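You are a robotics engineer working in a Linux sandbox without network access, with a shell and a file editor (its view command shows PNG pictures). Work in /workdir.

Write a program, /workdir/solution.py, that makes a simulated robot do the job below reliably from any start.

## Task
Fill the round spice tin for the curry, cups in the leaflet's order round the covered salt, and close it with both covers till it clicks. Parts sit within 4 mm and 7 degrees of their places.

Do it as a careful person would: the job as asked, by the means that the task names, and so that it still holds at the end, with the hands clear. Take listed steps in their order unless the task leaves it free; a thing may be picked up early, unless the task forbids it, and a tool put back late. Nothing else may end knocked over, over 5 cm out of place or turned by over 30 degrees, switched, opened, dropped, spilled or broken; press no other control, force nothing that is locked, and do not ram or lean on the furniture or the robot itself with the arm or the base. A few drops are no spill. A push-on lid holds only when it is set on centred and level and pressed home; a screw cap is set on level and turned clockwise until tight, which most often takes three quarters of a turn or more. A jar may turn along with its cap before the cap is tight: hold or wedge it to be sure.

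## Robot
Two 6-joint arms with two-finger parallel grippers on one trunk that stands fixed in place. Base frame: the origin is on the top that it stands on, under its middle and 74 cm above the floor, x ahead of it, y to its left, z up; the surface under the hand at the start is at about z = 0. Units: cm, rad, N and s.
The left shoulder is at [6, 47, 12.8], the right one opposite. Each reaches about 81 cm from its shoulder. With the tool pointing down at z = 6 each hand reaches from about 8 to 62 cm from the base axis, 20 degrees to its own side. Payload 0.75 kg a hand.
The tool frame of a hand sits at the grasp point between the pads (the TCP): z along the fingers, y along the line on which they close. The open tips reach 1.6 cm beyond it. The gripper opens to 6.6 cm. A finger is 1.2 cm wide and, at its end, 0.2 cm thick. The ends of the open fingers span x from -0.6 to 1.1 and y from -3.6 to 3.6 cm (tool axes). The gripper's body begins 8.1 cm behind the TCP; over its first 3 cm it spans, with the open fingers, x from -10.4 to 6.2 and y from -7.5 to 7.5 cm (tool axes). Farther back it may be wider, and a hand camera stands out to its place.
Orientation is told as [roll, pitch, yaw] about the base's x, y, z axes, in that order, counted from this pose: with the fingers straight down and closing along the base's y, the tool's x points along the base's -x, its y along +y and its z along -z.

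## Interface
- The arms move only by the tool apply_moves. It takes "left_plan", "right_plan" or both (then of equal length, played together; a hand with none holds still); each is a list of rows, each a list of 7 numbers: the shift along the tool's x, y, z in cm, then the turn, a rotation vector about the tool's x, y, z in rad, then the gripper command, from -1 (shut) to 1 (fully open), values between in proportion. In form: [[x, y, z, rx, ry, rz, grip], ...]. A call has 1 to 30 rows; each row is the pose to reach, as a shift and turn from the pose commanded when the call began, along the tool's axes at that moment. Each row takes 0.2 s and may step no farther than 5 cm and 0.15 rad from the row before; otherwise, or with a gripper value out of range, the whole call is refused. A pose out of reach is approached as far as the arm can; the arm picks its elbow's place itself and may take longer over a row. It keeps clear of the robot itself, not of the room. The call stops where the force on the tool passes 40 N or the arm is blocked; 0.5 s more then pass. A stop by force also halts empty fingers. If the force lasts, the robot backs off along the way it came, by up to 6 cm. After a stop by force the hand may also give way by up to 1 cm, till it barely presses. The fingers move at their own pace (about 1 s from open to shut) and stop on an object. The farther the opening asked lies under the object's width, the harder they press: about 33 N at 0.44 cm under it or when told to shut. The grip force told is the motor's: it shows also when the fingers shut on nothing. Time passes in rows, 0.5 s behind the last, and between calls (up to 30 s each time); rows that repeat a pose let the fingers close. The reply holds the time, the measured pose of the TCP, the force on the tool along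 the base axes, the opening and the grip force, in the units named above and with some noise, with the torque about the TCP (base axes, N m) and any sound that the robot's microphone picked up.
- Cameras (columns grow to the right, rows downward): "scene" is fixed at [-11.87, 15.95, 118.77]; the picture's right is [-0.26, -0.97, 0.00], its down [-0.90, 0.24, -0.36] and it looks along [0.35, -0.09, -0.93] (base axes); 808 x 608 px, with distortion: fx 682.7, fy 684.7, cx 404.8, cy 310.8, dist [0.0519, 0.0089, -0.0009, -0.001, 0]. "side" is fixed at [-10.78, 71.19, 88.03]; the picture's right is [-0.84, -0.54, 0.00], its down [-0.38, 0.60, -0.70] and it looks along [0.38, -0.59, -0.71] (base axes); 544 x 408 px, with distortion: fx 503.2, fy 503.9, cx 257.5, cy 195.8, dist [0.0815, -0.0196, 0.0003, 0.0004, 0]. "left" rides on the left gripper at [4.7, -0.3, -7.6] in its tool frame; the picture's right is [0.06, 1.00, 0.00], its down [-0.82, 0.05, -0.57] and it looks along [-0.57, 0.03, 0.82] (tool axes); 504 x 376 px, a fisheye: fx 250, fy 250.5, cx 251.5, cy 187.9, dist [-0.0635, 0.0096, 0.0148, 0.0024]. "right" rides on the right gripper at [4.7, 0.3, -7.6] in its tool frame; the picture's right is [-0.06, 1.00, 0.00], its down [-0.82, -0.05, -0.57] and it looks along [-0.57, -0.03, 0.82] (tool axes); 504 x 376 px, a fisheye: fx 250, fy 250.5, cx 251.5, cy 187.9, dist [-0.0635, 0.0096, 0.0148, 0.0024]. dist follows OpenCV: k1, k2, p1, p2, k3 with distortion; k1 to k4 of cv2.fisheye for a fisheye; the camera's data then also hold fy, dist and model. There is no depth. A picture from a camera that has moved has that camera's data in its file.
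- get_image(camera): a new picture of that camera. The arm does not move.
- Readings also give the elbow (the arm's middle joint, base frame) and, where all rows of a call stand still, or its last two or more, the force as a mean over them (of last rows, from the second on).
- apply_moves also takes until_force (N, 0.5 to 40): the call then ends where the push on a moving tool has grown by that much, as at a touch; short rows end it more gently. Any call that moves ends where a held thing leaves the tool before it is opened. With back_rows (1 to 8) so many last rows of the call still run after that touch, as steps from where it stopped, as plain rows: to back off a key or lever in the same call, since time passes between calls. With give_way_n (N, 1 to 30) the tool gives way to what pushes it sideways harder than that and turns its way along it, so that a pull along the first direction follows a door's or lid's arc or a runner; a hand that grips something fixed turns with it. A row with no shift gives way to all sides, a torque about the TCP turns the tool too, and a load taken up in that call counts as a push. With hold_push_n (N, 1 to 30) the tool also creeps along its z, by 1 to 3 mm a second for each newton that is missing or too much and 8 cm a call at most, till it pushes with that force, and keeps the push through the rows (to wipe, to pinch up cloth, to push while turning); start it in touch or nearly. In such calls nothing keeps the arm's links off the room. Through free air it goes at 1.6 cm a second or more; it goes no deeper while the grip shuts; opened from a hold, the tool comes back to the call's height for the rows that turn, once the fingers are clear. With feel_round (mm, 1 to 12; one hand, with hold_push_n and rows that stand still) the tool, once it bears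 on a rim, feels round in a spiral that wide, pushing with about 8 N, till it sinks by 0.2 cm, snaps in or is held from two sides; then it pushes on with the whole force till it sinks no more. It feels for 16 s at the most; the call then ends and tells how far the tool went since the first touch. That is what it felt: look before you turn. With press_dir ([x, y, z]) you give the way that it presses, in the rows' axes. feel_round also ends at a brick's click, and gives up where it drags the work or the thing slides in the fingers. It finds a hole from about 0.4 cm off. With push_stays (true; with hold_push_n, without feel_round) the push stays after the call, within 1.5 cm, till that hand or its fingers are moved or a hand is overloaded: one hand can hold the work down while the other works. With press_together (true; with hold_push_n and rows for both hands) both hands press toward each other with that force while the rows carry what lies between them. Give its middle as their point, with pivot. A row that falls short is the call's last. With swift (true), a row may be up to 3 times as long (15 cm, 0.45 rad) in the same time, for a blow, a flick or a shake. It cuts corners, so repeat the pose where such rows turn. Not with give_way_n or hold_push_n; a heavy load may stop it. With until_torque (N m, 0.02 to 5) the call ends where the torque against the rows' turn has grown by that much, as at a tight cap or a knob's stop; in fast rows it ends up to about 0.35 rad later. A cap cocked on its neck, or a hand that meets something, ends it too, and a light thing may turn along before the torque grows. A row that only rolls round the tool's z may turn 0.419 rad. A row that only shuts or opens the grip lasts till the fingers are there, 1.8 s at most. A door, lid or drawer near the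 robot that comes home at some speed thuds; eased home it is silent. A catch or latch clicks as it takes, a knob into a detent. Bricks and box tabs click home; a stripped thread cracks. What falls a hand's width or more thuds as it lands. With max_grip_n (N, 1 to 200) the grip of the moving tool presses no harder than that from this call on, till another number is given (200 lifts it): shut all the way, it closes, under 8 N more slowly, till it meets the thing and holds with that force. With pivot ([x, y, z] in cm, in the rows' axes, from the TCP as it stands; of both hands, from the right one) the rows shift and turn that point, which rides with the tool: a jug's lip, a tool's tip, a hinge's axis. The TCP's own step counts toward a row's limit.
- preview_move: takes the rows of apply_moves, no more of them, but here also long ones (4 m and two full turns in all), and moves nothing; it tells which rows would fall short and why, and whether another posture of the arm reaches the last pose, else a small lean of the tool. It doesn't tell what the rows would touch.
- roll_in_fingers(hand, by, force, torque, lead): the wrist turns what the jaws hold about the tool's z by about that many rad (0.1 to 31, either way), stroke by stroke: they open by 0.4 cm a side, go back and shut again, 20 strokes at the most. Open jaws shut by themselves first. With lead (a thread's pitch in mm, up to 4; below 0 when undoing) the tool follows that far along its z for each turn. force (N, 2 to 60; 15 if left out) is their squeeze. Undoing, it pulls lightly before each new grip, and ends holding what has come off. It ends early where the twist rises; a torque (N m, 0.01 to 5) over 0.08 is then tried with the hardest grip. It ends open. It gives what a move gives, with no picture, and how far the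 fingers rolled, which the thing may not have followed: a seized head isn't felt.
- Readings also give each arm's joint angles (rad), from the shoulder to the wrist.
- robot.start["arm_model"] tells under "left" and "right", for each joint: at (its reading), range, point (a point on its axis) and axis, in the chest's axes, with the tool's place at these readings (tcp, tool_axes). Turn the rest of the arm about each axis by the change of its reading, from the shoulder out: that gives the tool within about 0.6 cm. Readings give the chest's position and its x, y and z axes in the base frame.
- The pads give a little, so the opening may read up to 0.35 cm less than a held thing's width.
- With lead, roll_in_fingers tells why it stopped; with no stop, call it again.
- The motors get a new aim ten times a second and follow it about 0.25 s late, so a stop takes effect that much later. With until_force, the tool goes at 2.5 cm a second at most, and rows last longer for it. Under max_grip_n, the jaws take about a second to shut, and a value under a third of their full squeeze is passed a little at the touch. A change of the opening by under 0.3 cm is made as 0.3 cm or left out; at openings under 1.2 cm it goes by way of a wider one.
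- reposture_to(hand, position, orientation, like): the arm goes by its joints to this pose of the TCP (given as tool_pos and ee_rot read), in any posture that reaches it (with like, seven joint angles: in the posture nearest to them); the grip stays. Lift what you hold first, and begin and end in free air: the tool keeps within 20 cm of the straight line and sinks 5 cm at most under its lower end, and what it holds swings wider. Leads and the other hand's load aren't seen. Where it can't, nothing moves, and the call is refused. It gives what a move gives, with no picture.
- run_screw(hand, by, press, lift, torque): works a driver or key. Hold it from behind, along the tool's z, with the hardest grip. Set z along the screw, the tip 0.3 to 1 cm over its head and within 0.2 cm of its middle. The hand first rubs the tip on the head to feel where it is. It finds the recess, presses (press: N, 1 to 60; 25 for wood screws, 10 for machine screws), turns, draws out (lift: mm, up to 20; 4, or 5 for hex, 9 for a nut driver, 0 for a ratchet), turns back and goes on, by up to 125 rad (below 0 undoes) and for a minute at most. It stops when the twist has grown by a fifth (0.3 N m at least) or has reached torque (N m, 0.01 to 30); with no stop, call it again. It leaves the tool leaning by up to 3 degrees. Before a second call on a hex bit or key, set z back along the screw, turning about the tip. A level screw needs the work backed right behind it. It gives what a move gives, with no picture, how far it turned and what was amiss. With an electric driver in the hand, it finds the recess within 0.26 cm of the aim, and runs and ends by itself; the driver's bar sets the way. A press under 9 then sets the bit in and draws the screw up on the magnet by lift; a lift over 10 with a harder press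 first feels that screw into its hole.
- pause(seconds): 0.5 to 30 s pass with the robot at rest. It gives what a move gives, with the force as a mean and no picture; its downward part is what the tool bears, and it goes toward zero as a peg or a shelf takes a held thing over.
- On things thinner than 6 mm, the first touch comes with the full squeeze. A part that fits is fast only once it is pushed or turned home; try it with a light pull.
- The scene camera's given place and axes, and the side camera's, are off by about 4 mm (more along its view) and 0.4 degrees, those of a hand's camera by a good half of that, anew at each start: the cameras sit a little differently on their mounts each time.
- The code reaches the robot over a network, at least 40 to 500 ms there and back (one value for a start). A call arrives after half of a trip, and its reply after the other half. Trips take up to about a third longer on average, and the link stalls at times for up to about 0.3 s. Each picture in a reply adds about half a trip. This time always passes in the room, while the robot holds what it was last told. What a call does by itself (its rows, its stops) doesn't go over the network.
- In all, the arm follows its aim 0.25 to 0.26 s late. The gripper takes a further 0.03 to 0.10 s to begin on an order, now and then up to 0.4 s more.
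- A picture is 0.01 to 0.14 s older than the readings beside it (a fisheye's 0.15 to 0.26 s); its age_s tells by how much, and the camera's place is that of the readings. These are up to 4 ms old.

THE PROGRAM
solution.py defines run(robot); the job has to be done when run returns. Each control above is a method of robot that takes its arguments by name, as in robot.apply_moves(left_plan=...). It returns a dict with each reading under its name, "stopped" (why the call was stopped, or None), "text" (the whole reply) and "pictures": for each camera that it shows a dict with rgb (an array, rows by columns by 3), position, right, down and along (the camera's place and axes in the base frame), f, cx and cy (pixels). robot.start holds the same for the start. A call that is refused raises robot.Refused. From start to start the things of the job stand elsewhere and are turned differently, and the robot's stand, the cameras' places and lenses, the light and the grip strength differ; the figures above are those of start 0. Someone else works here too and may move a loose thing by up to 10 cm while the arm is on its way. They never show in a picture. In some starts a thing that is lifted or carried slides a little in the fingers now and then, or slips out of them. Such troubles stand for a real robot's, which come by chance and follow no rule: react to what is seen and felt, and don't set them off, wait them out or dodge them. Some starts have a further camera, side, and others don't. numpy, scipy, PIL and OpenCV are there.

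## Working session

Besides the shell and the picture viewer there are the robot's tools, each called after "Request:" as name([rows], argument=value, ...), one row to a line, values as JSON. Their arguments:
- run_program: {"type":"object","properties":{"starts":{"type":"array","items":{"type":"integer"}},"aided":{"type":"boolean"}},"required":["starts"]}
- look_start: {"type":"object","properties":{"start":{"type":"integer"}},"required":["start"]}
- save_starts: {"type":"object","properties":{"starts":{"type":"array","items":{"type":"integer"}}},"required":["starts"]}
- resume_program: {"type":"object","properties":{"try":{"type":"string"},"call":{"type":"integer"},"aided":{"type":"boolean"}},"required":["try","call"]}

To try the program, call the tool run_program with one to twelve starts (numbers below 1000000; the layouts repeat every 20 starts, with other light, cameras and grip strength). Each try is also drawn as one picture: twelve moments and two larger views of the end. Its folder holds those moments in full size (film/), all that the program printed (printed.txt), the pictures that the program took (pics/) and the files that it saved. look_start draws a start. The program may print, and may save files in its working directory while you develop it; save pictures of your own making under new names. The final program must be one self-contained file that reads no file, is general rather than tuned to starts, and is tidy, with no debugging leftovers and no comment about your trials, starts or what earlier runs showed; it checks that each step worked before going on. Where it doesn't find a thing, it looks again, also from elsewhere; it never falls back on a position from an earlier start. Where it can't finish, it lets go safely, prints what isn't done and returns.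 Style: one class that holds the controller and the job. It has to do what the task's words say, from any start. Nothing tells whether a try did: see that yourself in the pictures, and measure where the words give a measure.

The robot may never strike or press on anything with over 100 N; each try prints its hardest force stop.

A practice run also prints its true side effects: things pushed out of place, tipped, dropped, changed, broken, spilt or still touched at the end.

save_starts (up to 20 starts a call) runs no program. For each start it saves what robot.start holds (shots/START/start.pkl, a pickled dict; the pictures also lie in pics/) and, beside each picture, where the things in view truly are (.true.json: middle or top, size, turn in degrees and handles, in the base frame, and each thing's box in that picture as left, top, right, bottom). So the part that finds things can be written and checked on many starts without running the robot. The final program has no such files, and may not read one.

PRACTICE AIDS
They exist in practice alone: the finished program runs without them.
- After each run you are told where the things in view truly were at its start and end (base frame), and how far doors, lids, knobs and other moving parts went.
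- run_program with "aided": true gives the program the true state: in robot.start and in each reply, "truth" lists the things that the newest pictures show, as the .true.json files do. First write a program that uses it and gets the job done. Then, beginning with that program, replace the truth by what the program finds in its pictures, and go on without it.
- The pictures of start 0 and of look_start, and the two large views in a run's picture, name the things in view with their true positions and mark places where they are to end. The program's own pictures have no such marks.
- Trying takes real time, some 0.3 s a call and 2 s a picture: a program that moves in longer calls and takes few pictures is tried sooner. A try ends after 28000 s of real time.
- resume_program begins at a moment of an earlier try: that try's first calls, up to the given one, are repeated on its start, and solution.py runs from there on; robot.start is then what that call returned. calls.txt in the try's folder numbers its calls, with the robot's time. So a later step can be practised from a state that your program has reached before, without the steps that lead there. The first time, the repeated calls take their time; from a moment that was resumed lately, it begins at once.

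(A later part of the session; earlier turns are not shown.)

```bash
cd /workdir; cat src/1_head.py src/2_model.py
```

```text
"""Fill the spice tin as its leaflet shows and close it with its covers.

Every part is round, so all measuring is done by fitting known circles to edges in the pictures.
One Kalman filter holds the places of the parts and the errors of the arms and cameras.
Lengths are in cm, angles in rad, and poses are true poses in the base frame unless named "read".
"""
from collections import Counter
from functools import partial
from itertools import product
from types import SimpleNamespace as Record

import cv2
import numpy as np
from scipy.ndimage import gaussian_filter1d
from scipy.optimize import least_squares, linear_sum_assignment
from scipy.spatial.transform import Rotation

HANDS = ("left", "right")
UP = np.array([0.0, 0.0, 1.0])
POINTING_DOWN = np.diag([-1.0, 1.0, -1.0])
WORK_AREA = np.array([35.0, 0.0, 0.0])

# The parts. A part's body may carry a knob. "ring" is the radius and height of the circle that shows best,
# as an edge of the given kind; "width" is what the fingers shut on, and "grasp" the height of their tips.
TIN, SALT, SALT_COVER, FLAT_COVER, DOME = "tin", "salt", "salt cover", "flat cover", "domed cover"
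CUPS = (SALT, "curry leaf", "chilli powder", "mustard seed", "turmeric", "cumin", "split gram")
CUP = Record(radius=2.8, body=3.4, height=3.4, ring=(2.745, 3.37), edge="rim", width=5.55, grasp=2.2)
SHAPES = {
    **dict.fromkeys(CUPS, CUP),
    TIN: Record(radius=10.2, body=6.6, height=6.6, ring=(10.1, 6.53), edge="ridge"),
    SALT_COVER: Record(radius=2.8, body=0.6, height=1.9, ring=(2.82, 0.55), edge="outline", width=1.3, grasp=0.95),
    FLAT_COVER: Record(radius=9.8, body=0.4, height=1.7, ring=(9.78, 0.35), edge="outline", width=1.75, grasp=0.8),
    DOME: Record(radius=10.6, body=2.3, height=4.3, ring=(10.45, 1.1), edge="outline", width=2.9, grasp=2.9)}
WIDE, CLICKING = (TIN, FLAT_COVER, DOME), (SALT_COVER, DOME)
UNDER = {SALT_COVER: {SALT}, FLAT_COVER: {*CUPS, SALT_COVER}, DOME: {*CUPS, SALT_COVER, FLAT_COVER, TIN}}

# The inside of the tin, and how the parts go into it. Heights are those of a part's underside.
SEAT_PITCH, SEAT_RADIUS, SEAT_HEIGHT, TIN_FLOOR = 6.3, 3.07, 1.2, 0.4
TIN_BORE, LEDGE_RADIUS, LEDGE_TOP = 10.05, 9.55, 5.4
ENTRY_HEIGHT = {**dict.fromkeys(CUPS, 1.3), SALT_COVER: 3.8, FLAT_COVER: 6.6, DOME: 6.6}
SET_ON_BELOW = {**dict.fromkeys(CUPS, 0.9), SALT_COVER: 3.65, FLAT_COVER: 6.1, DOME: 6.6}
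RESTING_HEIGHT = {**dict.fromkeys(CUPS, TIN_FLOOR), SALT_COVER: 3.3, FLAT_COVER: 5.4, DOME: 5.6}
AIM_WITHIN = {**dict.fromkeys(CUPS, 0.2), SALT_COVER: 0.14, FLAT_COVER: 0.14, DOME: 0.2}
OFF_SEAT, MISFIT = 0.4, 0.65

# The leaflet: a leaning card with a ring of coloured discs, placed by the middle of its lower edge.
LEAFLET = Record(lean=0.548, half_width=21.0, height=26.5, depth=19.5, centre=(7.35, 14.3), pitch=8.18, disc=3.85)

# Colours as log(red, green, blue) relative to the table top.
CUP_COLOURS = {
    SALT: (0.8, 0.53, 0.31), "curry leaf": (-0.55, -0.54, -1.2), "chilli powder": (0.57, -0.82, -1.23),
    "mustard seed": (-0.75, -1.13, -1.36), "turmeric": (0.86, 0.26, -1.52), "cumin": (-0.02, -0.53, -1.07),
    "split gram": (0.66, 0.33, -0.12)}
DISC_COLOURS = {
    SALT: (1.05, 0.78, 0.57), "curry leaf": (-0.04, 0.03, -0.72), "chilli powder": (0.82, -0.54, -0.94),
    "mustard seed": (-0.33, -0.72, -0.92), "turmeric": (1.0, 0.5, -1.15), "cumin": (0.54, 0.0, -0.63),
    "split gram": (0.99, 0.67, 0.31)}
STEEL, BRASS, BLACK = np.array([0.55, 0.28, 0.0]), (0.45, -0.03, -1.07), (-0.6, -0.85, -1.08)

# How a part looks from any side: circular edges as (radius, height, 1 on top or -1 underneath),
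# and circles of even colour on its top as (radius, height, colour).
EDGES = {
    **dict.fromkeys(CUPS, ((2.635, 3.4, 1), (2.775, 3.37, 1), (2.67, 0.03, -1))),
    SALT_COVER: ((2.8, 0.55, 1), (0.64, 1.8, 1)),
    FLAT_COVER: ((9.75, 0.35, 1), (5.97, 0.1, 1), (0.66, 1.72, 1)),
    DOME: ((10.45, 1.1, 1), (1.47, 4.12, 1))}
PATCHES = {
    **{name: ((0.9, 3.3, colour), (1.8, 3.3, np.subtract(colour, 0.2))) for name, colour in CUP_COLOURS.items()},
    SALT_COVER: ((1.9, 0.6, STEEL), (0.3, 1.85, BLACK)),
    FLAT_COVER: ((6.5, 0.3, STEEL), (0.3, 1.65, BRASS)),
    DOME: ((6.5, 1.8, STEEL), (0.7, 4.2, BLACK))}

# The robot. The trunk and the shoulders are upright cylinders, as (radius, top).
TRUNK, SHOULDER = ((5.8, 9), (3, 200)), ((11, 2), (10.8, 18))
JOINTS = [0, 1, 3, 4, 5, 6]  # the readings that belong to real joints
WRIST, REACH = 20.0, 59.8  # from the tool to the wrist, and at most from there to the shoulder
TIP = np.array([0.33, -0.07, 1.6])  # between the fingertips, in the tool frame
FULLY_OPEN = 6.6
FRICTION_LAG = np.array([0.0015, 0.007, 0.005, 0.001, 0.002, 0.002])  # rad
LAG_BY_REACH = np.array([0, 0.0002, 0, 0, 0, 0])  # rad per cm
COMPLIANCE = np.array([6, 3.3, 3, 12, 12, 20]) * 1e-5  # rad per N cm

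# Ways to hold and carry a part.
CARRY_HEIGHT = 8.4
GRIP_FORCE = 20
LEANS = np.radians([0, 5, -5, 10, -10, 15, -15, 20, -20, 25, -25, 30, 35, 40])
LEAN_LIMITS = np.radians([-35, 50])
SHIFTS = (0, 0.25, -0.2, 0.5)
RELAY_COST = 1.2


class Trouble(Exception):
    """A step did not work."""


SETBACKS = (Trouble, ValueError, cv2.error)  # a fit that breaks down counts as a step that did not work


def wrap(angle):
    return (angle + np.pi) % (2 * np.pi) - np.pi


def turn(vector):
    """Rotation matrix of a rotation vector."""
    return cv2.Rodrigues(np.array(vector, float))[0]


def turn_vector(matrix):
    return Rotation.from_matrix(matrix).as_rotvec()


def level(angle):
    """Level unit vector with this bearing."""
    return np.array([np.cos(angle), np.sin(angle), 0.0])


def bearing(vector):
    return np.arctan2(vector[1], vector[0])


def tool_axes(heading, lean):
    """Tool axes whose camera faces `heading`, with the fingers leaning that way by `lean`."""
    return turn(heading * UP) @ turn([0, -lean, 0]) @ POINTING_DOWN


def heading_of(axes):
    return bearing(np.cross(axes[:, 1], UP))


def slant_of(up):
    """How far the fingers lean against a part's axis, which is given in the tool frame."""
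    return np.arctan2(-up[0], -up[2])


def blend(start, goal, share):
    """The pose that lies this share of the way between two poses."""
    return start[0] + share * (goal[0] - start[0]), turn(share * turn_vector(goal[1] @ start[1].T)) @ start[1]


def distance(start, goal):
    """Length of the way between two poses; a radian counts as 25 cm."""
    return max(np.linalg.norm(goal[0] - start[0]), 25 * np.linalg.norm(turn_vector(goal[1] @ start[1].T)))


def eased(length, pace):
    """Shares of a way, one for each row, that start and end gently."""
    count = int(np.ceil(length / pace)) + 2
    speeds = np.minimum(1, np.minimum(np.arange(1, count + 1), np.arange(count, 0, -1)) / 3)
    return np.cumsum(speeds) / speeds.sum()


def moved(pose, shift):
    return pose[0] + shift, pose[1]


def unit(vectors):
    return vectors / np.linalg.norm(vectors, axis=-1, keepdims=True)


def corner_gap(first, second):
    """Signed distance from a corner, given the signed distances from its two faces."""
    return np.hypot(np.maximum(first, 0), np.maximum(second, 0)) + np.minimum(np.maximum(first, second), 0)


def circle(radius, height, count):
    angles = np.linspace(0, 2 * np.pi, count, endpoint=False)
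    return np.c_[radius * np.cos(angles), radius * np.sin(angles), np.full(count, height)]


def box(xs, ys, zs):
    return np.stack(np.meshgrid(xs, ys, zs, indexing="ij"), -1).reshape(-1, 3).astype(float)


def finger_points(opening, side):
    """Points on the outer face of one finger, which is a wedge."""
    rows = []
    for back in (0, 0.4, 0.8, 1.2, 1.6, 2, 2.5, 3, 3.5, 4, 4.5, 5, 5.5, 6.2, 7, 9):
        half, thick = min(0.5 + 0.3 * back, 2.8), min(0.2 + 0.43 * back, 2.7)
        rows.append(TIP + box(np.linspace(-half, half, 5), [side * (opening / 2 + thick)], [-back]))
    return np.vstack(rows)


def hand_points(opening):
    """Points on the fingers, the gripper's body, its two camera housings and the wrist."""
    return np.vstack([
        finger_points(opening, -1), finger_points(opening, 1),
        box([-3.4, 0, 3.4], np.linspace(-7.7, 7.7, 9), [-7.7, -13]),
        box([4.3, 6.3], [-1.2, 0, 1.2], [-6.6, -9]),
        box([-6, -7.7, -9.4], [-2.4, 0, 2.4], [-8.1]), box([-11], [-2.4, 0, 2.4], [-10.5, -13]),
        box([-4, 4], [-4, 4], [-20])])


def to_pixels(view, local):
    """Pixels of points that are given in the camera's own axes."""
    k = view.dist
    if view.fisheye:
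        off = np.hypot(local[..., 0], local[..., 1]) + 1e-9
        angle = np.arctan2(off, local[..., 2])
        a2 = np.minimum(angle, 1.3) ** 2
        flat = local[..., :2] * (angle * (1 + a2 * (k[0] + a2 * (k[1] + a2 * (k[2] + a2 * k[3])))) / off)[..., None]
    else:
        flat = local[..., :2] / np.maximum(local[..., 2:], 1.0)
        x, y = flat[..., 0], flat[..., 1]
        r2 = x * x + y * y
        gain = 1 + r2 * (k[0] + r2 * (k[1] + r2 * k[4]))
        flat = np.stack([x * gain + 2 * k[2] * x * y + k[3] * (r2 + 2 * x * x),
                         y * gain + k[2] * (r2 + 2 * y * y) + 2 * k[3] * x * y], -1)
    return np.clip(flat * view.focal + view.centre, -4000, 4000)


def project(view, points):
    return to_pixels(view, (points - view.place) @ view.axes)


def sample(image, pixels, smooth=cv2.INTER_LINEAR):
    """Values of an image at an array of pixels; zero outside it."""
    grid = pixels.reshape(-1, pixels.shape[-2], 2).astype(np.float32)
    return cv2.remap(image, grid, None, smooth).reshape(pixels.shape[:-1] + image.shape[2:])


def edge_field(view, blur):
    """Directions of the edges as doubled angles, so that all clear edges count alike, and where they show."""
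    down, across = np.gradient(cv2.GaussianBlur(view.colour, (0, 0), blur), axis=(0, 1))
    doubled = ((across + 1j * down) ** 2).sum(2) / ((across ** 2 + down ** 2).sum(2) + 0.0016 / blur)
    return np.float32(np.dstack([doubled.real, doubled.imag, np.ones(doubled.shape)]) * view.clear[..., None])


def part_frames(view, places, ups):
    """Axes for many poses of a round part, with x towards the camera, and the camera's x and z in them."""
    eye = view.place - places
    above = (eye * ups).sum(1, keepdims=True)
    away = np.linalg.norm(eye - above * ups, axis=1, keepdims=True) + 1e-6
    front = (eye - above * ups) / away
    return np.stack([front, np.cross(ups, front), ups], 1), away, above


def edge_support(view, field, name, places, ups, count, hidden=None):
    """For many poses of a part: how much of its edges a picture bears out, and how much of them it could.

    Given a test for hidden points, the stripes that light leaves up a cup's wall count as edges too.
    """
    frames, away, above = part_frames(view, places, ups)
    lines, total = [], 0
    for radius, height, face in EDGES[name]:
        ring = circle(radius, height, count)
        lines.append((ring, ((face * (above - height) > 0) | (ring[:, 0] * away > radius ** 2)) * min(1, radius / 2)))
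    if hidden and name in CUPS:
        angles = np.arccos(np.minimum(CUP.radius / away, 1)) * np.linspace(-1, 1, count // 4).repeat(4)
        heights, weights = np.tile([[0, 0.9, 2.5, 3.4], [0, 2, 2, 0]], count // 4)
        stripes = np.dstack([CUP.radius * np.cos(angles), CUP.radius * np.sin(angles), heights + 0 * angles])
        lines.append((stripes, weights * away ** 2 / (away ** 2 + (above - CUP.body / 2) ** 2)))
    for line, weights in lines:
        points = places[:, None] + line @ frames
        pixels = project(view, points)
        along = (np.roll(pixels, 1, 1) - np.roll(pixels, -1, 1)) @ [1, 1j]
        along = along ** 2 / (np.abs(along) ** 2 + 1e-9)
        edges = sample(field, pixels) * (weights * ~hidden(points) if hidden else weights)[..., None] / count
        total += np.array([-(edges[..., 0] * along.real + edges[..., 1] * along.imag).sum(1), edges[..., 2].sum(1)])
    return total


def colour_support(view, name, places, ups, hidden):
    """The same for the colours of its top. The mouth of a cup on its side is dim, but never blue like its base."""
    frames, away, above = part_frames(view, places, ups)
    total = 0
    for radius, height, colour in PATCHES[name]:
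        facing = np.clip(2.5 * (above - height) / np.hypot(away, above - height), 0, 1)[:, 0]
        points = places[:, None] + circle(radius, height, 6) @ frames
        pixels = project(view, points)
        shown = sample(view.clear, pixels, cv2.INTER_NEAREST) * ~hidden(points)
        alike = 2 * np.exp(-(colour_distance(sample(view.colour, pixels), colour) / 0.28) ** 2) - 1
        alike = np.where(sample(view.blue, pixels) > 0.3, -1, np.maximum(alike, 0.3 - 1.3 * np.abs(ups[:, 2:])))
        total += np.array([(alike * shown).mean(1), shown.mean(1)]) * facing
    return total


def climb(score, starts, spreads, rounds):
    """Improve the best of these guesses by ever smaller random steps. Returns those that remain, the best first."""
    random, scores = np.random.default_rng(0), score(starts)
    for step in range(rounds):
        parents = starts[np.argsort(-scores)[:max(256 >> step, 8)]]
        steps = random.normal(size=(len(parents), 2048 // len(parents), len(spreads))) * spreads * 0.65 ** step
        steps[:, 0] = 0
        trials = parents[:, None] + steps
        scores = score(trials.reshape(-1, len(spreads))).reshape(len(parents), -1)
        starts, scores = trials[np.arange(len(parents)), scores.argmax(1)], scores.max(1)
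    return starts[np.argsort(-scores)]


def outward_normals(pixels, inside, closed=True):
    along = np.roll(pixels, -1, 0) - np.roll(pixels, 1, 0) if closed else np.gradient(pixels, axis=0)
    normals = np.c_[along[:, 1], -along[:, 0]]
    normals /= np.linalg.norm(normals, axis=1, keepdims=True) + 1e-9
    return normals if np.sum((pixels - inside) * normals) > 0 else -normals


def find_edges(view, pixels, normals, reach, kind, on_table=False):
    """Search along the normals for an edge. Returns the edge pixels and which of them are real.

    A "ridge" is a thin bright line, an "outline" is brighter inside, a "finger" is dark inside,
    and a "rim" is a ridge or else any change of colour.
    Where on_table holds, the table has to show outside the edge and not inside it.
    """
    step = 0.25 if reach < 6 else 0.5
    margin = int(5 / step)
    offsets = np.arange(-int(reach / step) - margin, int(reach / step) + margin + 1) * step
    lines = pixels[:, None] + normals[:, None] * offsets[:, None]
    sideways = np.c_[-normals[:, 1], normals[:, 0]][:, None]

    def profile(image):
        return sum(sample(image, lines + sideways * k, cv2.INTER_CUBIC) for k in (-1, 0, 1)) / 3

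    def shifted(values, by):
        return np.roll(values, -int(by / step), 1)

    values = profile({"outline": view.red, "finger": view.bright}.get(kind, view.white))
    if kind in ("ridge", "rim"):
        strength = -gaussian_filter1d(values, 1 / step, order=2, truncate=5) / step ** 2 / 0.02
    else:
        strength = gaussian_filter1d(values, 0.7 / step, order=1) / step / (0.06 if kind == "finger" else -0.025)
< truncated lines 321-699 >
...es.get(thing.name, 0), 2), 26)
                if reach > 0.8 * np.ptp(pixels, axis=0).max():
                    continue
                reaches[thing.name] = reach
                on_table = self.against_table(view, points) & (thing.where == "table")
                edges, found = find_edges(view, pixels, normals, reach, thing.shape.edge, on_table)
                row[:, size + index] = 1
                miss = ((edges - pixels) * normals).sum(1) - change[size + index]
                noise = 0.4 + 0.025 * np.linalg.norm(slope, axis=1).mean()
                shares[thing.name] = np.mean(found & (np.abs(miss) < 0.4 + 1.3 * noise))
                rows.append(row[found])
                misses.append(miss[found] + row[found] @ change)
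                weights.append(np.full(found.sum(), 16 / count / noise ** 2))
                scales.append(np.full(found.sum(), max(0.6, reach / 4)))
            if not rows:
                break
            rows, misses, weights, scales = (np.concatenate(part) for part in (rows, misses, weights, scales))
            for attempt in range(5):
                trust = weights / (1 + ((misses - rows @ change) / scales / (1 if attempt else 3)) ** 2)
                information = prior + rows.T @ (rows * trust[:, None])
                change = np.linalg.solve(information, rows.T @ (misses * trust))
            covariance = np.linalg.inv(information)[:size, :size]
        return self.state + change[:size], (covariance + covariance.T) / 2, shares

    def measure(self, view):
        """Update the filter from a picture. Returns the names seen in their places and those missed there."""
        things, missed = self.uncovered(), set()
        for thing in things:
            self.covariance[thing.slot, thing.slot] += 0.01 ** 2
        while True:
            state, covariance, shares = self.fit_map(view, things)
            poor = {name for name, share in shares.items() if share < 0.45}
            if not poor:
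                break
            worst = min(shares.values())
            missed |= {name for name in poor if shares[name] < worst + 0.15}
            things = [thing for thing in things if thing.name not in missed]
        self.state, self.covariance = state, covariance
        view.place, view.axes = self.camera_pose(view, state)
        return set(shares), missed

    def measure_held(self, view):
        """See whether the held part has slid or turned between the pads since it was gripped."""
        held, field = view.arm.held, edge_field(view, 0.4)
        camera = Record(**vars(view))
        camera.place, camera.axes = self.lens_pose(view.arm, self.state)
        offset, up = held.gripped
        weight, usual_turn = (0.04, 0.08) if held.thing.name in WIDE else (0.08, 0.025)

        def poses(changes):
            turns = Rotation.from_rotvec(changes[:, 3:] * [0, 1, 0])
            return TIP + changes[:, :3] + turns.apply(offset - TIP), turns.apply(up)

        def score(changes):
            agreed, shown = edge_support(camera, field, held.thing.name, *poses(changes), 32)
            return agreed / (shown + 0.2) - weight * np.log1p(((changes / [0.1, 0.04, 0.15, usual_turn]) ** 2).sum(1))

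        spreads = np.array([0.25, 0.04, 0.4, 0.1])
        starts = np.random.default_rng(0).normal(size=(2000, 4)) * spreads * np.linspace(0, 1.5, 2000)[:, None]
        (held.offset,), (held.up,) = poses(climb(score, starts, spreads / 3, 6)[:1])

    @staticmethod
    def sag(shape, ups):
        """How far a tilted part reaches below its middle."""
        return shape.radius * np.hypot(ups[..., 0], ups[..., 1]) + shape.body / 2 * np.abs(ups[..., 2])

    def pose_scorer(self, thing, spot, views, blur, count):
        """A function that tells how well the pictures bear out guesses at a part's middle and axis."""
        shape = thing.shape
        scales = [view.focal[0] / np.linalg.norm(view.place - spot) for view in views]
        fields = [edge_field(view, max(0.6, blur * scale)) for view, scale in zip(views, scales)]

        def score(guesses, by_edges=1):
            middles, ups = guesses[:, :3], unit(guesses[:, 3:])
            places, edges, colours = middles - ups * shape.body / 2, 0, 0
            for view, field in zip(views, fields):
                hidden = partial(self.hidden_by, self.tin, view)
                edges += edge_support(view, field, thing.name, places, ups, count, hidden)
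                colours += colour_support(view, thing.name, places, ups, hidden)
            sunk = np.maximum(self.sag(shape, ups) - middles[:, 2],
                              shape.body / 2 - self.clearance(middles[:, None], thing))
            return (by_edges * edges[0] / (edges[1] + 0.4 * len(views)) + 0.2 * colours[0] / (colours[1] + 1)
                    - np.maximum(sunk - 0.4, 0) - np.maximum(-0.4 - ups[:, 2], 0))
        return score

    def find_pose(self, thing, spot, views):
        """Search near a spot for a part that may lie any way. Returns the best score, the middle and the axis."""
        shape, random, count = thing.shape, np.random.default_rng(0), 30000
        tilts = random.choice([0, np.pi / 2, np.pi / 2], count) * (shape is CUP)
        tilts += random.normal(size=count) * random.choice([0.03, 0.3], count)
        azimuths = random.uniform(0, 2 * np.pi, count)
        ups = np.c_[np.sin(tilts) * np.cos(azimuths), np.sin(tilts) * np.sin(azimuths), np.cos(tilts)]
        heights = self.sag(shape, ups) + np.where(random.random(count) < 0.6, 0.2, random.uniform(0, 7, count))
        offsets = random.normal(size=(count, 2)) * random.choice([1.5, 5, 5], (count, 1))
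        guesses, spreads = np.c_[spot[:2] + offsets, heights, ups], np.repeat([0.7, 0.7 / shape.radius], 3)
        guesses = climb(self.pose_scorer(thing, spot, views, 0.2, 16), guesses, spreads, 5)
        score = self.pose_scorer(thing, spot, views, 0.07, 32)
        best = climb(score, guesses, spreads / 3, 6)[:1]
        both = np.vstack([best, best * np.repeat([1, -1], 3)])
        return score(best)[0], best[0, :3], unit(both[score(both, by_edges=0).argmax(), 3:])

    @staticmethod
    def find_discs(view, height, inner, outer):
        """Places, the likeliest first, where the blue top shows round the outer radius and not within the inner."""
        cell = 0.2 if outer < 5 else 0.4
        xs, ys = np.arange(-22, 84, cell), np.arange(-84, 84, cell)
        pixels = project(view, box(xs, ys, [height])).reshape(len(xs), len(ys), 2)
        clear = sample(view.clear, pixels, cv2.INTER_NEAREST).astype(np.float32)
        table = np.clip(sample(view.blue, pixels) * 2.5 - 0.5, 0, 1) * clear
        span, gap = int((outer + 2) / cell), 1.25 * cell
        radii = cell * np.hypot(*np.mgrid[-span:span + 1, -span:span + 1])

        def table_share(low, high):
            kernel = ((radii > low) & (radii < high)).astype(np.float32)
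            kernel /= kernel.sum()
            shown = cv2.filter2D(clear, -1, kernel)
            return cv2.filter2D(table, -1, kernel) / np.maximum(shown, 0.01), shown

        outside, shown = table_share(outer + gap, outer + 3 * gap)
        edge, (inside, shown_inside) = table_share(inner - 3 * gap, inner - gap / 2)[0], table_share(0, inner - gap)
        score = (outside - edge - inside) * (np.minimum(shown, shown_inside) > 0.6)
        least = 0.6 if inner == outer else 0.35
        peaks = np.argwhere((score > least) & (score == cv2.dilate(score, np.ones((span, span), np.uint8))))
        return [np.array([xs[i], ys[j], 0.0]) for i, j in sorted(peaks, key=lambda peak: -score[tuple(peak)])]

    @staticmethod
    def colours_on(view, centre, radii, count=24):
        """Colours that show on some level circles round a point."""
        pixels = project(view, centre + np.vstack([circle(radius, 0, count) for radius in radii]))
        return sample(view.colour, pixels)[sample(view.clear, pixels, cv2.INTER_NEAREST) > 0]

    @staticmethod
    def upside_down(middle, views):
        """Whether the cup that stands here shows an even base on top, in place of its heap and inner wall."""
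        points, even = np.vstack([circle(radius, CUP.body / 2, 24) for radius in (0.7, 1.4, 1.9, 2.3)]), 0
        for view in views:
            pixels = project(view, middle + points)
            shade = sample(view.colour, pixels).mean(1)
            shade = shade - points @ np.linalg.lstsq(points, shade, rcond=None)[0]
            even += sample(view.clear, pixels).all() and np.percentile(np.abs(shade), 85) < 0.05
        return even > 1

    def identify(self, view, place, name):
        """Whether the round thing at this place has the colours of that part."""
        shape = SHAPES[name]
        body = self.colours_on(view, place + 0.85 * shape.body * UP, np.array([0.45, 0.55, 0.65]) * shape.radius)
        if len(body) < 30:
            return False
        body = np.median(body, axis=0)
        if shape is CUP:
            middle = self.colours_on(view, place + 2.9 * UP, np.arange(0.3, 1.9, 0.3)).mean(1)
            knob = name in (SALT, "split gram") and np.percentile(middle, 3) < np.median(middle) - 0.45
            nearest = min(CUP_COLOURS, key=lambda spice: colour_distance(body, CUP_COLOURS[spice]))
            return nearest == name and colour_distance(body, CUP_COLOURS[name]) < 0.4 and not knob
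        if name == TIN and any(thing.where == "tin" for thing in self.things.values()):
            return True
        if colour_distance(body - body.mean(), STEEL - STEEL.mean()) > 0.2 or body.mean() < -0.45:
            return False
        if name == TIN:
            floor = [self.colours_on(view, place + 5.6 * UP, [radius], 48).mean(1) for radius in range(3, 8)]
            return np.percentile(np.abs(np.diff(np.concatenate(floor))), 70) > 0.062
        knob = self.colours_on(view, place + (shape.height - 0.4) * UP, [0.1 * shape.width, 0.25 * shape.width])
        if len(knob) < 24:
            return False
        knob = np.median(knob, axis=0) - body
        if name == FLAT_COVER:
            return knob[0] - knob[2] > 0.45
        return knob.mean() < (-0.7 if name == DOME else -0.3)

    def discover(self, view, names):
        """Look for these parts anywhere on the table in one picture. Maps and returns those that are found."""
        discs, found = {}, set()
        for name in names:
            thing, shape = self.things[name], SHAPES[name]
            others = [other for other in self.standing() if other.where == "table"
                      and (other.name not in names or other.name in found)]
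            if shape.ring not in discs:
                discs[shape.ring] = self.find_discs(view, shape.ring[1], shape.radius, shape.radius)
            for place in discs[shape.ring]:
                if any(np.linalg.norm(place - self.place_of(other)) < max(shape.radius, other.shape.radius)
                       for other in others) or not self.identify(view, place, name):
                    continue
                before = self.state.copy(), self.covariance.copy(), thing.where, thing.z
                self.put_on_table(thing, place, 0.8)
                state, covariance, shares = self.fit_map(view, [thing])
                if shares.get(name, 0) > 0.55:
                    self.state, self.covariance = state, covariance
                    found.add(name)
                    break
                self.state, self.covariance, thing.where, thing.z = before
            view.place, view.axes = self.camera_pose(view, self.state)
        return found

    def read_leaflet(self, view):
        """Find the leaflet and read the spices clockwise from its top."""
        names = list(DISC_COLOURS)
        distances = np.stack([colour_distance(view.colour, DISC_COLOURS[name]) for name in names], -1)
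        likeness = np.exp(-(distances / 0.4) ** 2) * view.clear[..., None]
        slope = np.array([np.sin(LEAFLET.lean), 0, np.cos(LEAFLET.lean)])
        face = np.array([slope, [0, -1, 0], [0, 0, 0]])
        discs = np.vstack([np.zeros(3), circle(LEAFLET.pitch, 0, 6)]) + [LEAFLET.centre[1], -LEAFLET.centre[0], 0]
        spots = (discs[:, None] + circle(0.85 * LEAFLET.disc, 0, 8)) @ face

        def match(poses):
            cos, sin = np.cos(poses[:, 2, None, None]), np.sin(poses[:, 2, None, None])
            points = np.stack(np.broadcast_arrays(poses[:, 0, None, None] + cos * spots[..., 0] - sin * spots[..., 1],
                                                  poses[:, 1, None, None] + sin * spots[..., 0] + cos * spots[..., 1],
                                                  spots[..., 2]), -1)
            pixels = project(view, points).reshape(len(poses), -1, 2)
            return np.stack([sample(likeness[..., k].copy(), pixels).reshape(len(poses), 7, -1).mean(2)
                             for k in range(len(names))], -1)

        def best_of(poses):
            return poses[match(poses).max(1).sum(1).argmax()]

        pose = best_of(np.array([best_of(box(np.arange(35, 85, 1.5), np.arange(-40, 40, 1.5), [yaw]))
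                                 for yaw in np.arange(-0.6, 0.61, 0.15)]))
        for step in (0.6, 0.25):
            pose = best_of(pose + step * box(range(-3, 4), range(-3, 4), 0.08 * np.arange(-3, 4)))
        table = match(pose[None])[0]
        slots, spices = linear_sum_assignment(-table)
        if names[spices[0]] == SALT and table[slots, spices].min() > 0.3:
            self.leaflet = Record(place=np.r_[pose[:2], 0], yaw=pose[2], order=[names[k] for k in spices[1:]])

    def seat_pattern(self, view):
        """How well the rims of the six outer seats show for each half degree that the tin may be turned."""
        steps = np.linspace(-10, 10, 201)
        points = self.place_of(self.tin) + box(steps, steps, [SEAT_HEIGHT]).reshape(201, 201, 3)
        shown = self.in_sight(view, points)
        shade = np.log(np.maximum(sample(view.white, project(view, points), cv2.INTER_CUBIC), 0) + 20)
        sharp = cv2.GaussianBlur(shade, (0, 0), 0.65)
        along_x, along_y = np.gradient(sharp)
        edges = (along_x + 1j * along_y) ** 2 / (along_x ** 2 + along_y ** 2 + 0.02 ** 2)
        ridges = np.clip((sharp - cv2.GaussianBlur(shade, (0, 0), 1.5)) / 0.04, -1, 1)
        features = np.float32(np.dstack([edges.real, edges.imag, ridges, shown]) * shown[..., None])
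        rays, centres = circle(1, 0, 48), circle(SEAT_PITCH, 0, 720)[:, None]

        def on_rims(radius):
            return sample(features, 100 + 10 * (centres + radius * rays)[..., 1::-1])

        band, crest = np.mean([on_rims(radius) for radius in np.arange(2.55, 3.4, 0.1)], 0), on_rims(SEAT_RADIUS)
        radial = (rays[:, 0] + 1j * rays[:, 1]) ** 2
        score = band[..., 0] * radial.real + band[..., 1] * radial.imag + crest[..., 2]
        counts = band[..., 3].reshape(6, 120, -1).sum((0, 2))
        return score.reshape(6, 120, -1).sum((0, 2)) / (counts + 30) * (counts.mean() / 288) ** 2
```

```bash
cd /workdir; sed -n 318,346p src/1_head.py; sed -n 1,352p src/2_model.py
```

```text
        strength = -gaussian_filter1d(values, 1 / step, order=2, truncate=5) / step ** 2 / 0.02
    else:
        strength = gaussian_filter1d(values, 0.7 / step, order=1) / step / (0.06 if kind == "finger" else -0.025)
    strength /= gaussian_filter1d(values, 1.5 / step) + 20
    if kind == "rim":
        change = np.linalg.norm(gaussian_filter1d(profile(view.colour), 0.6 / step, axis=1, order=1), axis=2) / step
        strength = np.maximum(strength, 1.6 * change / (change + 0.04))
    peaks = (strength >= np.roll(strength, 1, 1)) & (strength > np.roll(strength, -1, 1))
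    if kind == "finger":
        peaks &= shifted(values, -3) < 0.62 * view.table.max()
    else:
        peaks &= sample(view.clear, lines, cv2.INTER_NEAREST) > 0
    if np.any(on_table):
        blue = profile(view.blue)
        peaks &= (shifted(blue, 3) > 0.4) & (shifted(blue, -2) < 0.4) | ~on_table[:, None]
    score = np.where(peaks, np.minimum(strength, 4) * (1 - 0.3 * (offsets / reach) ** 2), 0)[:, margin:-margin]
    best, rows = score.argmax(1) + margin, np.arange(len(pixels))
    before, peak, after = (strength[rows, best + k] for k in (-1, 0, 1))
    fine = np.clip(0.5 * (before - after) / (before - 2 * peak + after - 1e-9), -1, 1)
    return pixels + normals * (offsets[best] + step * fine)[:, None], score.max(1) > 0.8


def colour_distance(colours, reference):
    """Distance between log colours in which the hue counts for more than the brightness."""
    difference = colours - np.asarray(reference, np.float32)
    mean = difference.mean(-1, keepdims=True)
    return np.sqrt(((difference - mean) ** 2).sum(-1) + 0.12 * mean[..., 0] ** 2)


class SpiceTinJob:
    """The controller and the job."""

    def __init__(self, robot):
        self.robot = robot
        self.reading = robot.start
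        self.fixed_cameras = [name for name in robot.start["pictures"] if name not in HANDS]
        self.state, self.covariance = np.zeros(0), np.zeros((0, 0))
        self.arms = {hand: self.make_arm(hand) for hand in HANDS}
        self.camera_slots = {name: self.add_state([0.5] * 3 + [0.006] * 3) for name in self.fixed_cameras}
        self.things = {name: self.make_thing(name) for name in SHAPES}
        self.tin, self.turn_slot = self.things[TIN], self.add_state([0.1])[0]
        self.leaflet, self.tables, self.surveyed = None, {}, False
        self.seat_votes, self.seats_read = 0, False
        self.clicks, self.upset = 0, False

    # ---- The filter, the arms and their errors

    def add_state(self, spreads):
        """Add unknowns to the filter and return their indices."""
        first = len(self.state)
        self.state = np.r_[self.state, np.zeros(len(spreads))]
        self.covariance = np.pad(self.covariance, (0, len(spreads)))
        slot = np.arange(first, len(self.state))
        self.covariance[slot, slot] = np.square(spreads)
        return slot

    def make_thing(self, name):
        """A part. It is on the "table", in the "tin" or in a "hand"; None says that it has to be looked for."""
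        return Record(name=name, shape=SHAPES[name], slot=self.add_state([1.0, 1.0]), z=0.0, where=None, lost=False,
                      lost_at=WORK_AREA, clicked=False, failed=[])

    def make_arm(self, hand):
        start = self.robot.start
        model, chest, picture = start["arm_model"][hand], np.array(start["chest position"]), start["pictures"][hand]
        place, axes = self.read_pose(hand)
        points = np.array(model["point"])[JOINTS] + chest
        arm = Record(
            hand=hand, zero=np.array(model["at"])[JOINTS], limits=np.array(model["range"])[JOINTS], points=points,
            directions=np.array(model["axis"])[JOINTS], shoulder=points[1], tcp=np.array(model["tcp"]) + chest,
            tool=Rotation.from_matrix(np.array(model["tool_axes"]).T).as_matrix(),
            lens=axes.T @ (picture["position"] - place), lens_axes=axes.T @ self.picture_axes(picture),
            lens_error=np.zeros(3), command=(place, axes), grip=1.0, bias=np.zeros(6), play=np.zeros(6),
            last_seen=None, held=None, calibrated=False,
            joint_slot=self.add_state(np.radians([1.3, 1.1, 1.1, 3.0, 2.2, 1.2])),
            base_slot=self.add_state([0.25] * 3), lens_slot=self.add_state([0.08] * 3 + [0.003] * 3),
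            local_slot=self.add_state([0.1] * 3 + [0.004] * 3))
        # The joints' errors largely cancel at the fingertips.
        block = np.ix_(arm.joint_slot, arm.joint_slot)
        moves = self.forward(arm, arm.zero)[2][:3]
        self.covariance[block] = np.linalg.inv(np.linalg.inv(self.covariance[block]) + moves.T @ moves / 0.7 ** 2)
        return arm

    def read_pose(self, hand):
        axes = Rotation.from_euler("xyz", self.reading[hand + "_ee_rot"]).as_matrix() @ POINTING_DOWN
        return np.array(self.reading[hand + "_tool_pos"]), axes

    def read_joints(self, arm):
        return np.array(self.reading[arm.hand + "_joint angles"])[JOINTS]

    def opening(self, arm):
        return self.reading[arm.hand + "_opening"]

    @staticmethod
    def forward(arm, joints):
        """Place, axes and Jacobian of the tool, and the points of the joints."""
        axes, shift, points, directions = np.eye(3), np.zeros(3), [], []
        for point, direction, angle in zip(arm.points, arm.directions, joints - arm.zero):
            points.append(axes @ point + shift)
            directions.append(axes @ direction)
            axes = axes @ turn(direction * angle)
            shift = points[-1] - axes @ point
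        place, points, directions = axes @ arm.tcp + shift, np.array(points), np.array(directions)
        return place, axes @ arm.tool, np.vstack([np.cross(directions, place - points).T, directions.T]), points

    def inverse(self, arm, place, axes, joints):
        """Joint angles near `joints` that give this pose, or None."""
        weights = np.array([1, 1, 1, 20, 20, 20])
        for _ in range(40):
            at, at_axes, jacobian, _ = self.forward(arm, joints)
            error = np.r_[place - at, turn_vector(axes @ at_axes.T)] * weights
            if np.abs(error).max() < 2e-3:
                return joints
            jacobian = jacobian * weights[:, None]
            step = np.linalg.solve(jacobian.T @ jacobian + 0.01 * np.eye(6), jacobian.T @ error)
            joints = joints + step * min(1, 0.3 / np.abs(step).max())
        return None

    def exact_joints(self, arm):
        """The joint readings, refined by the reading of the tool's pose."""
        joints = self.inverse(arm, *self.read_pose(arm.hand), self.read_joints(arm))
        return self.read_joints(arm) if joints is None else joints

    def corrected(self, arm, place, axes, joints, state):
        """The true pose that belongs to a read one."""
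        read = self.forward(arm, joints)
        true = self.forward(arm, joints + state[arm.joint_slot])
        local = state[arm.local_slot]
        return (place + true[0] - read[0] + state[arm.base_slot] + local[:3],
                turn(local[3:]) @ true[1] @ read[1].T @ axes)

    def tool_pose(self, arm):
        return self.corrected(arm, *self.read_pose(arm.hand), self.read_joints(arm), self.state)

    def joints_for(self, arm, place, axes, near):
        """Joint readings at which the tool truly has this pose, or None."""
        error, local = self.state[arm.joint_slot], self.state[arm.local_slot]
        joints = self.inverse(arm, place - self.state[arm.base_slot] - local[:3], turn(-local[3:]) @ axes,
                              near + error)
        return None if joints is None else joints - error

    # ---- Pictures

    @staticmethod
    def picture_axes(picture):
        return Rotation.from_matrix(np.array([picture["right"], picture["down"], picture["along"]]).T).as_matrix()

    def take(self, camera):
        reply = self.robot.get_image(camera=camera)
        self.listen(reply)
        return self.make_view(camera, reply["pictures"][camera])

    def table_colour(self, camera, rgb):
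        """The table top is the bluest thing about. Where hardly any of it shows, its last colour stands."""
        warmth = np.log((rgb[..., 0] + 8) / (rgb[..., 2] + 8))
        table = self.tables.setdefault(camera, Record(warmth=np.percentile(warmth, 2) + 0.15))
        shown = warmth < table.warmth
        if shown.mean() >= 0.02:
            table.colour = np.median(rgb[shown], axis=0)
        return table.colour

    def make_view(self, camera, picture):
        """A picture with its camera, and with the features that the finders use."""
        rgb = picture["rgb"].astype(np.float32)
        soft = cv2.GaussianBlur(rgb, (0, 0), 0.7)
        table = self.table_colour(camera, soft)
        colour = np.log((soft + 8) / (table + 8))
        view = Record(
            camera=camera, arm=self.arms.get(camera), fisheye=picture["model"] == "fisheye", dist=picture["dist"],
            focal=np.array([picture["f"], picture["fy"]]), centre=np.array([picture["cx"], picture["cy"]]),
            read=(np.array(picture["position"]), self.picture_axes(picture)), table=table,
            red=rgb[..., 0].copy(), white=rgb.min(2), bright=rgb.max(2), colour=colour,
            blue=np.clip(1 - (colour[..., 0] - colour[..., 2]) / 0.45, 0, 1))
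        if view.arm:
            view.joints = self.read_joints(view.arm)
            self.loosen(view.arm, view.joints)
        if view.arm and not view.arm.calibrated and self.opening(view.arm) > FULLY_OPEN - 0.2:
            self.calibrate_lens(view)
        view.place, view.axes = self.camera_pose(view, self.state)
        self.mask_robot(view)
        return view

    def loosen(self, arm, joints):
        """Forget an arm's local error as far as it has moved since its last picture."""
        if arm.last_seen is not None:
            keep = 0.97 * np.exp(-np.linalg.norm(joints - arm.last_seen))
            slot = arm.local_slot
            self.state[slot] *= keep
            self.covariance[slot] *= keep
            self.covariance[:, slot] *= keep
            self.covariance[slot, slot] += (1 - keep ** 2) * np.square([0.1] * 3 + [0.004] * 3)
        arm.last_seen = joints

    def camera_pose(self, view, state):
        place, axes = view.read
        arm = view.arm
        if arm is None:
            error = state[self.camera_slots[view.camera]]
            return place + error[:3], turn(error[3:]) @ axes
        axes = axes @ arm.lens_axes.T
        place, axes = self.corrected(arm, place - axes @ arm.lens, axes, view.joints, state)
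        lens, lens_axes = self.lens_pose(arm, state)
        return place + axes @ lens, axes @ lens_axes

    @staticmethod
    def lens_pose(arm, state):
        """The pose of a hand's camera in the tool frame."""
        error = state[arm.lens_slot]
        return arm.lens + arm.lens_error + error[:3], turn(error[3:]) @ arm.lens_axes

    def camera_jacobian(self, view, state):
        """How the camera shifts and turns with each unknown."""
        arm = view.arm
        slots = np.r_[arm.joint_slot, arm.base_slot, arm.lens_slot, arm.local_slot] if arm \
            else self.camera_slots[view.camera]
        place, axes = self.camera_pose(view, state)
        jacobian = np.zeros((6, len(state)))
        for index in slots:
            nudged = state.copy()
            nudged[index] += 1e-4
            shifted, turned = self.camera_pose(view, nudged)
            jacobian[:, index] = np.r_[shifted - place, turn_vector(turned @ axes.T)] / 1e-4
        return jacobian

    @staticmethod
    def mask(view, pixels):
        hull = cv2.convexHull(np.round(pixels).astype(np.int32))
        cv2.fillConvexPoly(view.clear, hull, 0)
        cv2.polylines(view.clear, [hull], True, 0, 5)

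    def mask_robot(self, view):
        """Mark the pixels that are inside the picture and not covered by the robot."""
        height, width = view.red.shape
        view.clear = np.pad(np.ones((height - 10, width - 10), np.uint8), 5)
        if view.arm:
            rows, columns = np.indices((height, width))
            view.clear[np.hypot(columns - view.centre[0], rows - view.centre[1]) > 1.02 * view.focal[0]] = 0
            opening, (lens, lens_axes) = self.opening(view.arm), self.lens_pose(view.arm, self.state)
            for side in (-1, 1):
                outer = finger_points(opening, side)
                inner = outer * [1, 0, 1] + [0, TIP[1] + side * opening / 2, 0]
                self.mask(view, to_pixels(view, (np.vstack([outer, inner]) - lens) @ lens_axes))
            return
        cube = box([-1, 1], [-1, 1], [-1, 1])
        for arm in self.arms.values():
            place, axes = self.tool_pose(arm)
            joints = self.forward(arm, self.read_joints(arm))[3]
            self.mask(view, project(view, place + hand_points(self.opening(arm)) @ axes.T))
            for first, second in ((1, 2), (2, 4)):
                self.mask(view, project(view, np.vstack([joints[first] + 3 * cube, joints[second] + 3 * cube])))

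    def calibrate_lens(self, view):
        """Find where a hand's camera sits on its mount, from the outline of the open fingers."""
        arm, half = view.arm, self.opening(view.arm) / 2
        back, across = np.linspace(0.3, 3.6, 12), np.linspace(0.05, 0.6, 8)
        lines = []
        for side in (-1, 1):
            inside = np.array([0.3, side * half, 0.6])
            lines += [(np.c_[-0.143 - 0.304 * back, TIP[1] + side * (half + 0.07 * back), TIP[2] - back], inside),
                      (box(across, [TIP[1] + side * half], [TIP[2]]), inside),
                      (np.c_[0.8 + 0.2 * back, TIP[1] + side * (half + 0.377 + 0.43 * back), TIP[2] - back], inside)]
        points = np.vstack([line for line, _ in lines])

        def pixels_of(tool_points, error):
            return to_pixels(view, (tool_points - arm.lens - error) @ arm.lens_axes)

        def misses(error):
            return np.r_[((pixels_of(points, error) - edges) * normals).sum(1) * found, 1.2 * error]

        error = np.zeros(3)
        for reach in (18, 12, 6, 3, 2):
            normals = np.vstack([outward_normals(pixels_of(line, error), pixels_of(inside, error), closed=False)
                                 for line, inside in lines])
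            edges, found = find_edges(view, pixels_of(points, error), normals, reach, "finger")
            error = least_squares(misses, error, loss="cauchy", f_scale=max(0.4, reach / 4)).x
        if np.mean(found & (np.abs(misses(error)[:-3]) < 1)) > 0.75:
            arm.lens_error, arm.calibrated = error, True

    # ---- Measuring the parts

    def seat_of(self, thing, state):
        """Where a part belongs, seen from the tin's middle."""
        if thing.name not in CUPS[1:]:
            return np.zeros(3)
        return SEAT_PITCH * level(state[self.turn_slot] - self.leaflet.order.index(thing.name) * np.pi / 3)

    def place_of(self, thing, state=None):
        """The middle of a part's underside. In the tin, the filter holds only how far it is off its seat."""
        state = self.state if state is None else state
        place = np.r_[state[thing.slot], thing.z]
        return place + self.place_of(self.tin, state) + self.seat_of(thing, state) if thing.where == "tin" else place

    def reset(self, slot, values, spread):
        self.state[slot] = values
        self.covariance[slot] = 0
        self.covariance[:, slot] = 0
        self.covariance[slot, slot] = spread ** 2

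    def put_on_table(self, thing, place, spread):
        self.reset(thing.slot, place[:2], spread)
        thing.where, thing.z = "table", 0.0

    def put_in_tin(self, thing):
        """Map a part in its seat, and allow for the tin having been nudged."""
        self.reset(thing.slot, 0, 0.12)
        thing.where, thing.z = "tin", RESTING_HEIGHT[thing.name]
        self.covariance[self.tin.slot, self.tin.slot] += 0.12 ** 2
        self.covariance[self.turn_slot, self.turn_slot] += 0.012 ** 2

    def lose(self, thing, near=None):
        thing.lost_at = self.place_of(thing) if near is None else near
        thing.where, thing.lost = None, True

    def standing(self):
        return [thing for thing in self.things.values() if thing.where in ("table", "tin")]

    def uncovered(self):
        """The standing parts that are not under one of the covers."""
        covered = set().union(*(names for cover, names in UNDER.items() if self.things[cover].where == "tin"))
        return [thing for thing in self.standing() if thing.name not in covered]

    def hidden_by(self, thing, view, points):
        """Which points lie behind a part, or behind the tin's wall."""
        radius, depths = thing.shape.radius, np.maximum(thing.z + thing.shape.body - points[..., 2:], 0)
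        start = (points - self.place_of(thing))[..., :2]
        ray = (view.place - points)[..., :2] * depths / (view.place[2] - points[..., 2:])
        share = np.clip(-(start * ray).sum(-1) / ((ray * ray).sum(-1) + 1e-9), 0, 1)
        crosses = (np.linalg.norm(start + ray * share[..., None], axis=-1) < radius + 0.1) & (depths[..., 0] > 0.1)
        if thing is self.tin:
            crosses &= np.linalg.norm([start, start + ray], axis=-1).max(0) > TIN_BORE - 0.1
        return crosses

    def in_sight(self, view, points, owner=None):
        """Which points show in the picture, hidden neither by the robot nor by another part."""
        seen = sample(view.clear, project(view, points), cv2.INTER_NEAREST) > 0
        seen &= unit(view.place - points)[..., 2] > 0.25
        for other in self.standing():
            if other is not owner and other.z + other.shape.body > points[..., 2].min() + 0.1:
                seen &= ~self.hidden_by(other, view, points)
        return seen

    def against_table(self, view, points):
        """Which points have the table for their background, and not the leaflet."""
        if not self.leaflet:
            return np.ones(len(points), bool)
        ground = view.place + (points - view.place) * view.place[2] / (view.place[2] - points[:, 2:])
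        local = (ground - self.leaflet.place) @ turn(self.leaflet.yaw * UP)
        return (local[:, 0] < -1) | (np.abs(local[:, 1]) > LEAFLET.half_width + 5)

    def fit_map(self, view, things):
        """Fit the filter's unknowns to the rings of these parts in one picture.

        Returns the state, its covariance and, for each part in view, the share of its ring that fits.
        """
        size = len(self.state)
        prior = np.zeros((size + len(things),) * 2)
        prior[:size, :size] = np.linalg.inv(self.covariance)
        prior[size:, size:] = np.eye(len(things)) / 0.3 ** 2
        change, covariance, reaches, shares = np.zeros(len(prior)), self.covariance, {}, {}
        camera = self.camera_jacobian(view, self.state)
        for _ in range(7):
            state = self.state + change[:size]
            view.place, view.axes = self.camera_pose(view, state)
            rows, misses, weights, scales = [], [], [], []
            for index, thing in enumerate(things):
                count = 120 if thing.name in WIDE else 48
                points = self.place_of(thing, state) + circle(*thing.shape.ring, count)
                pixels, seen = project(view, points), self.in_sight(view, points, thing)
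                shares.pop(thing.name, None)
                if seen.sum() < count / 5 or np.ptp(pixels, axis=0).min() < 16:
                    continue
                normals = outward_normals(pixels, pixels.mean(0))[seen]
                points, pixels = points[seen], pixels[seen]
                slope = np.stack([((project(view, points + 0.01 * axis) - pixels) * normals).sum(1) / 0.01
                                  for axis in np.eye(3)], 1)
                row = np.zeros((len(points), len(prior)))
                row[:, :size] = -np.c_[slope, np.cross(points - view.place, slope)] @ camera
                row[:, thing.slot] = slope[:, :2]
                if thing.where == "tin":
                    row[:, self.tin.slot] = slope[:, :2]
                    row[:, self.turn_slot] = slope @ np.cross(UP, self.seat_of(thing, state))
                spread = np.sqrt(((row[:, :size] @ covariance) * row[:, :size]).sum(1).max())
```

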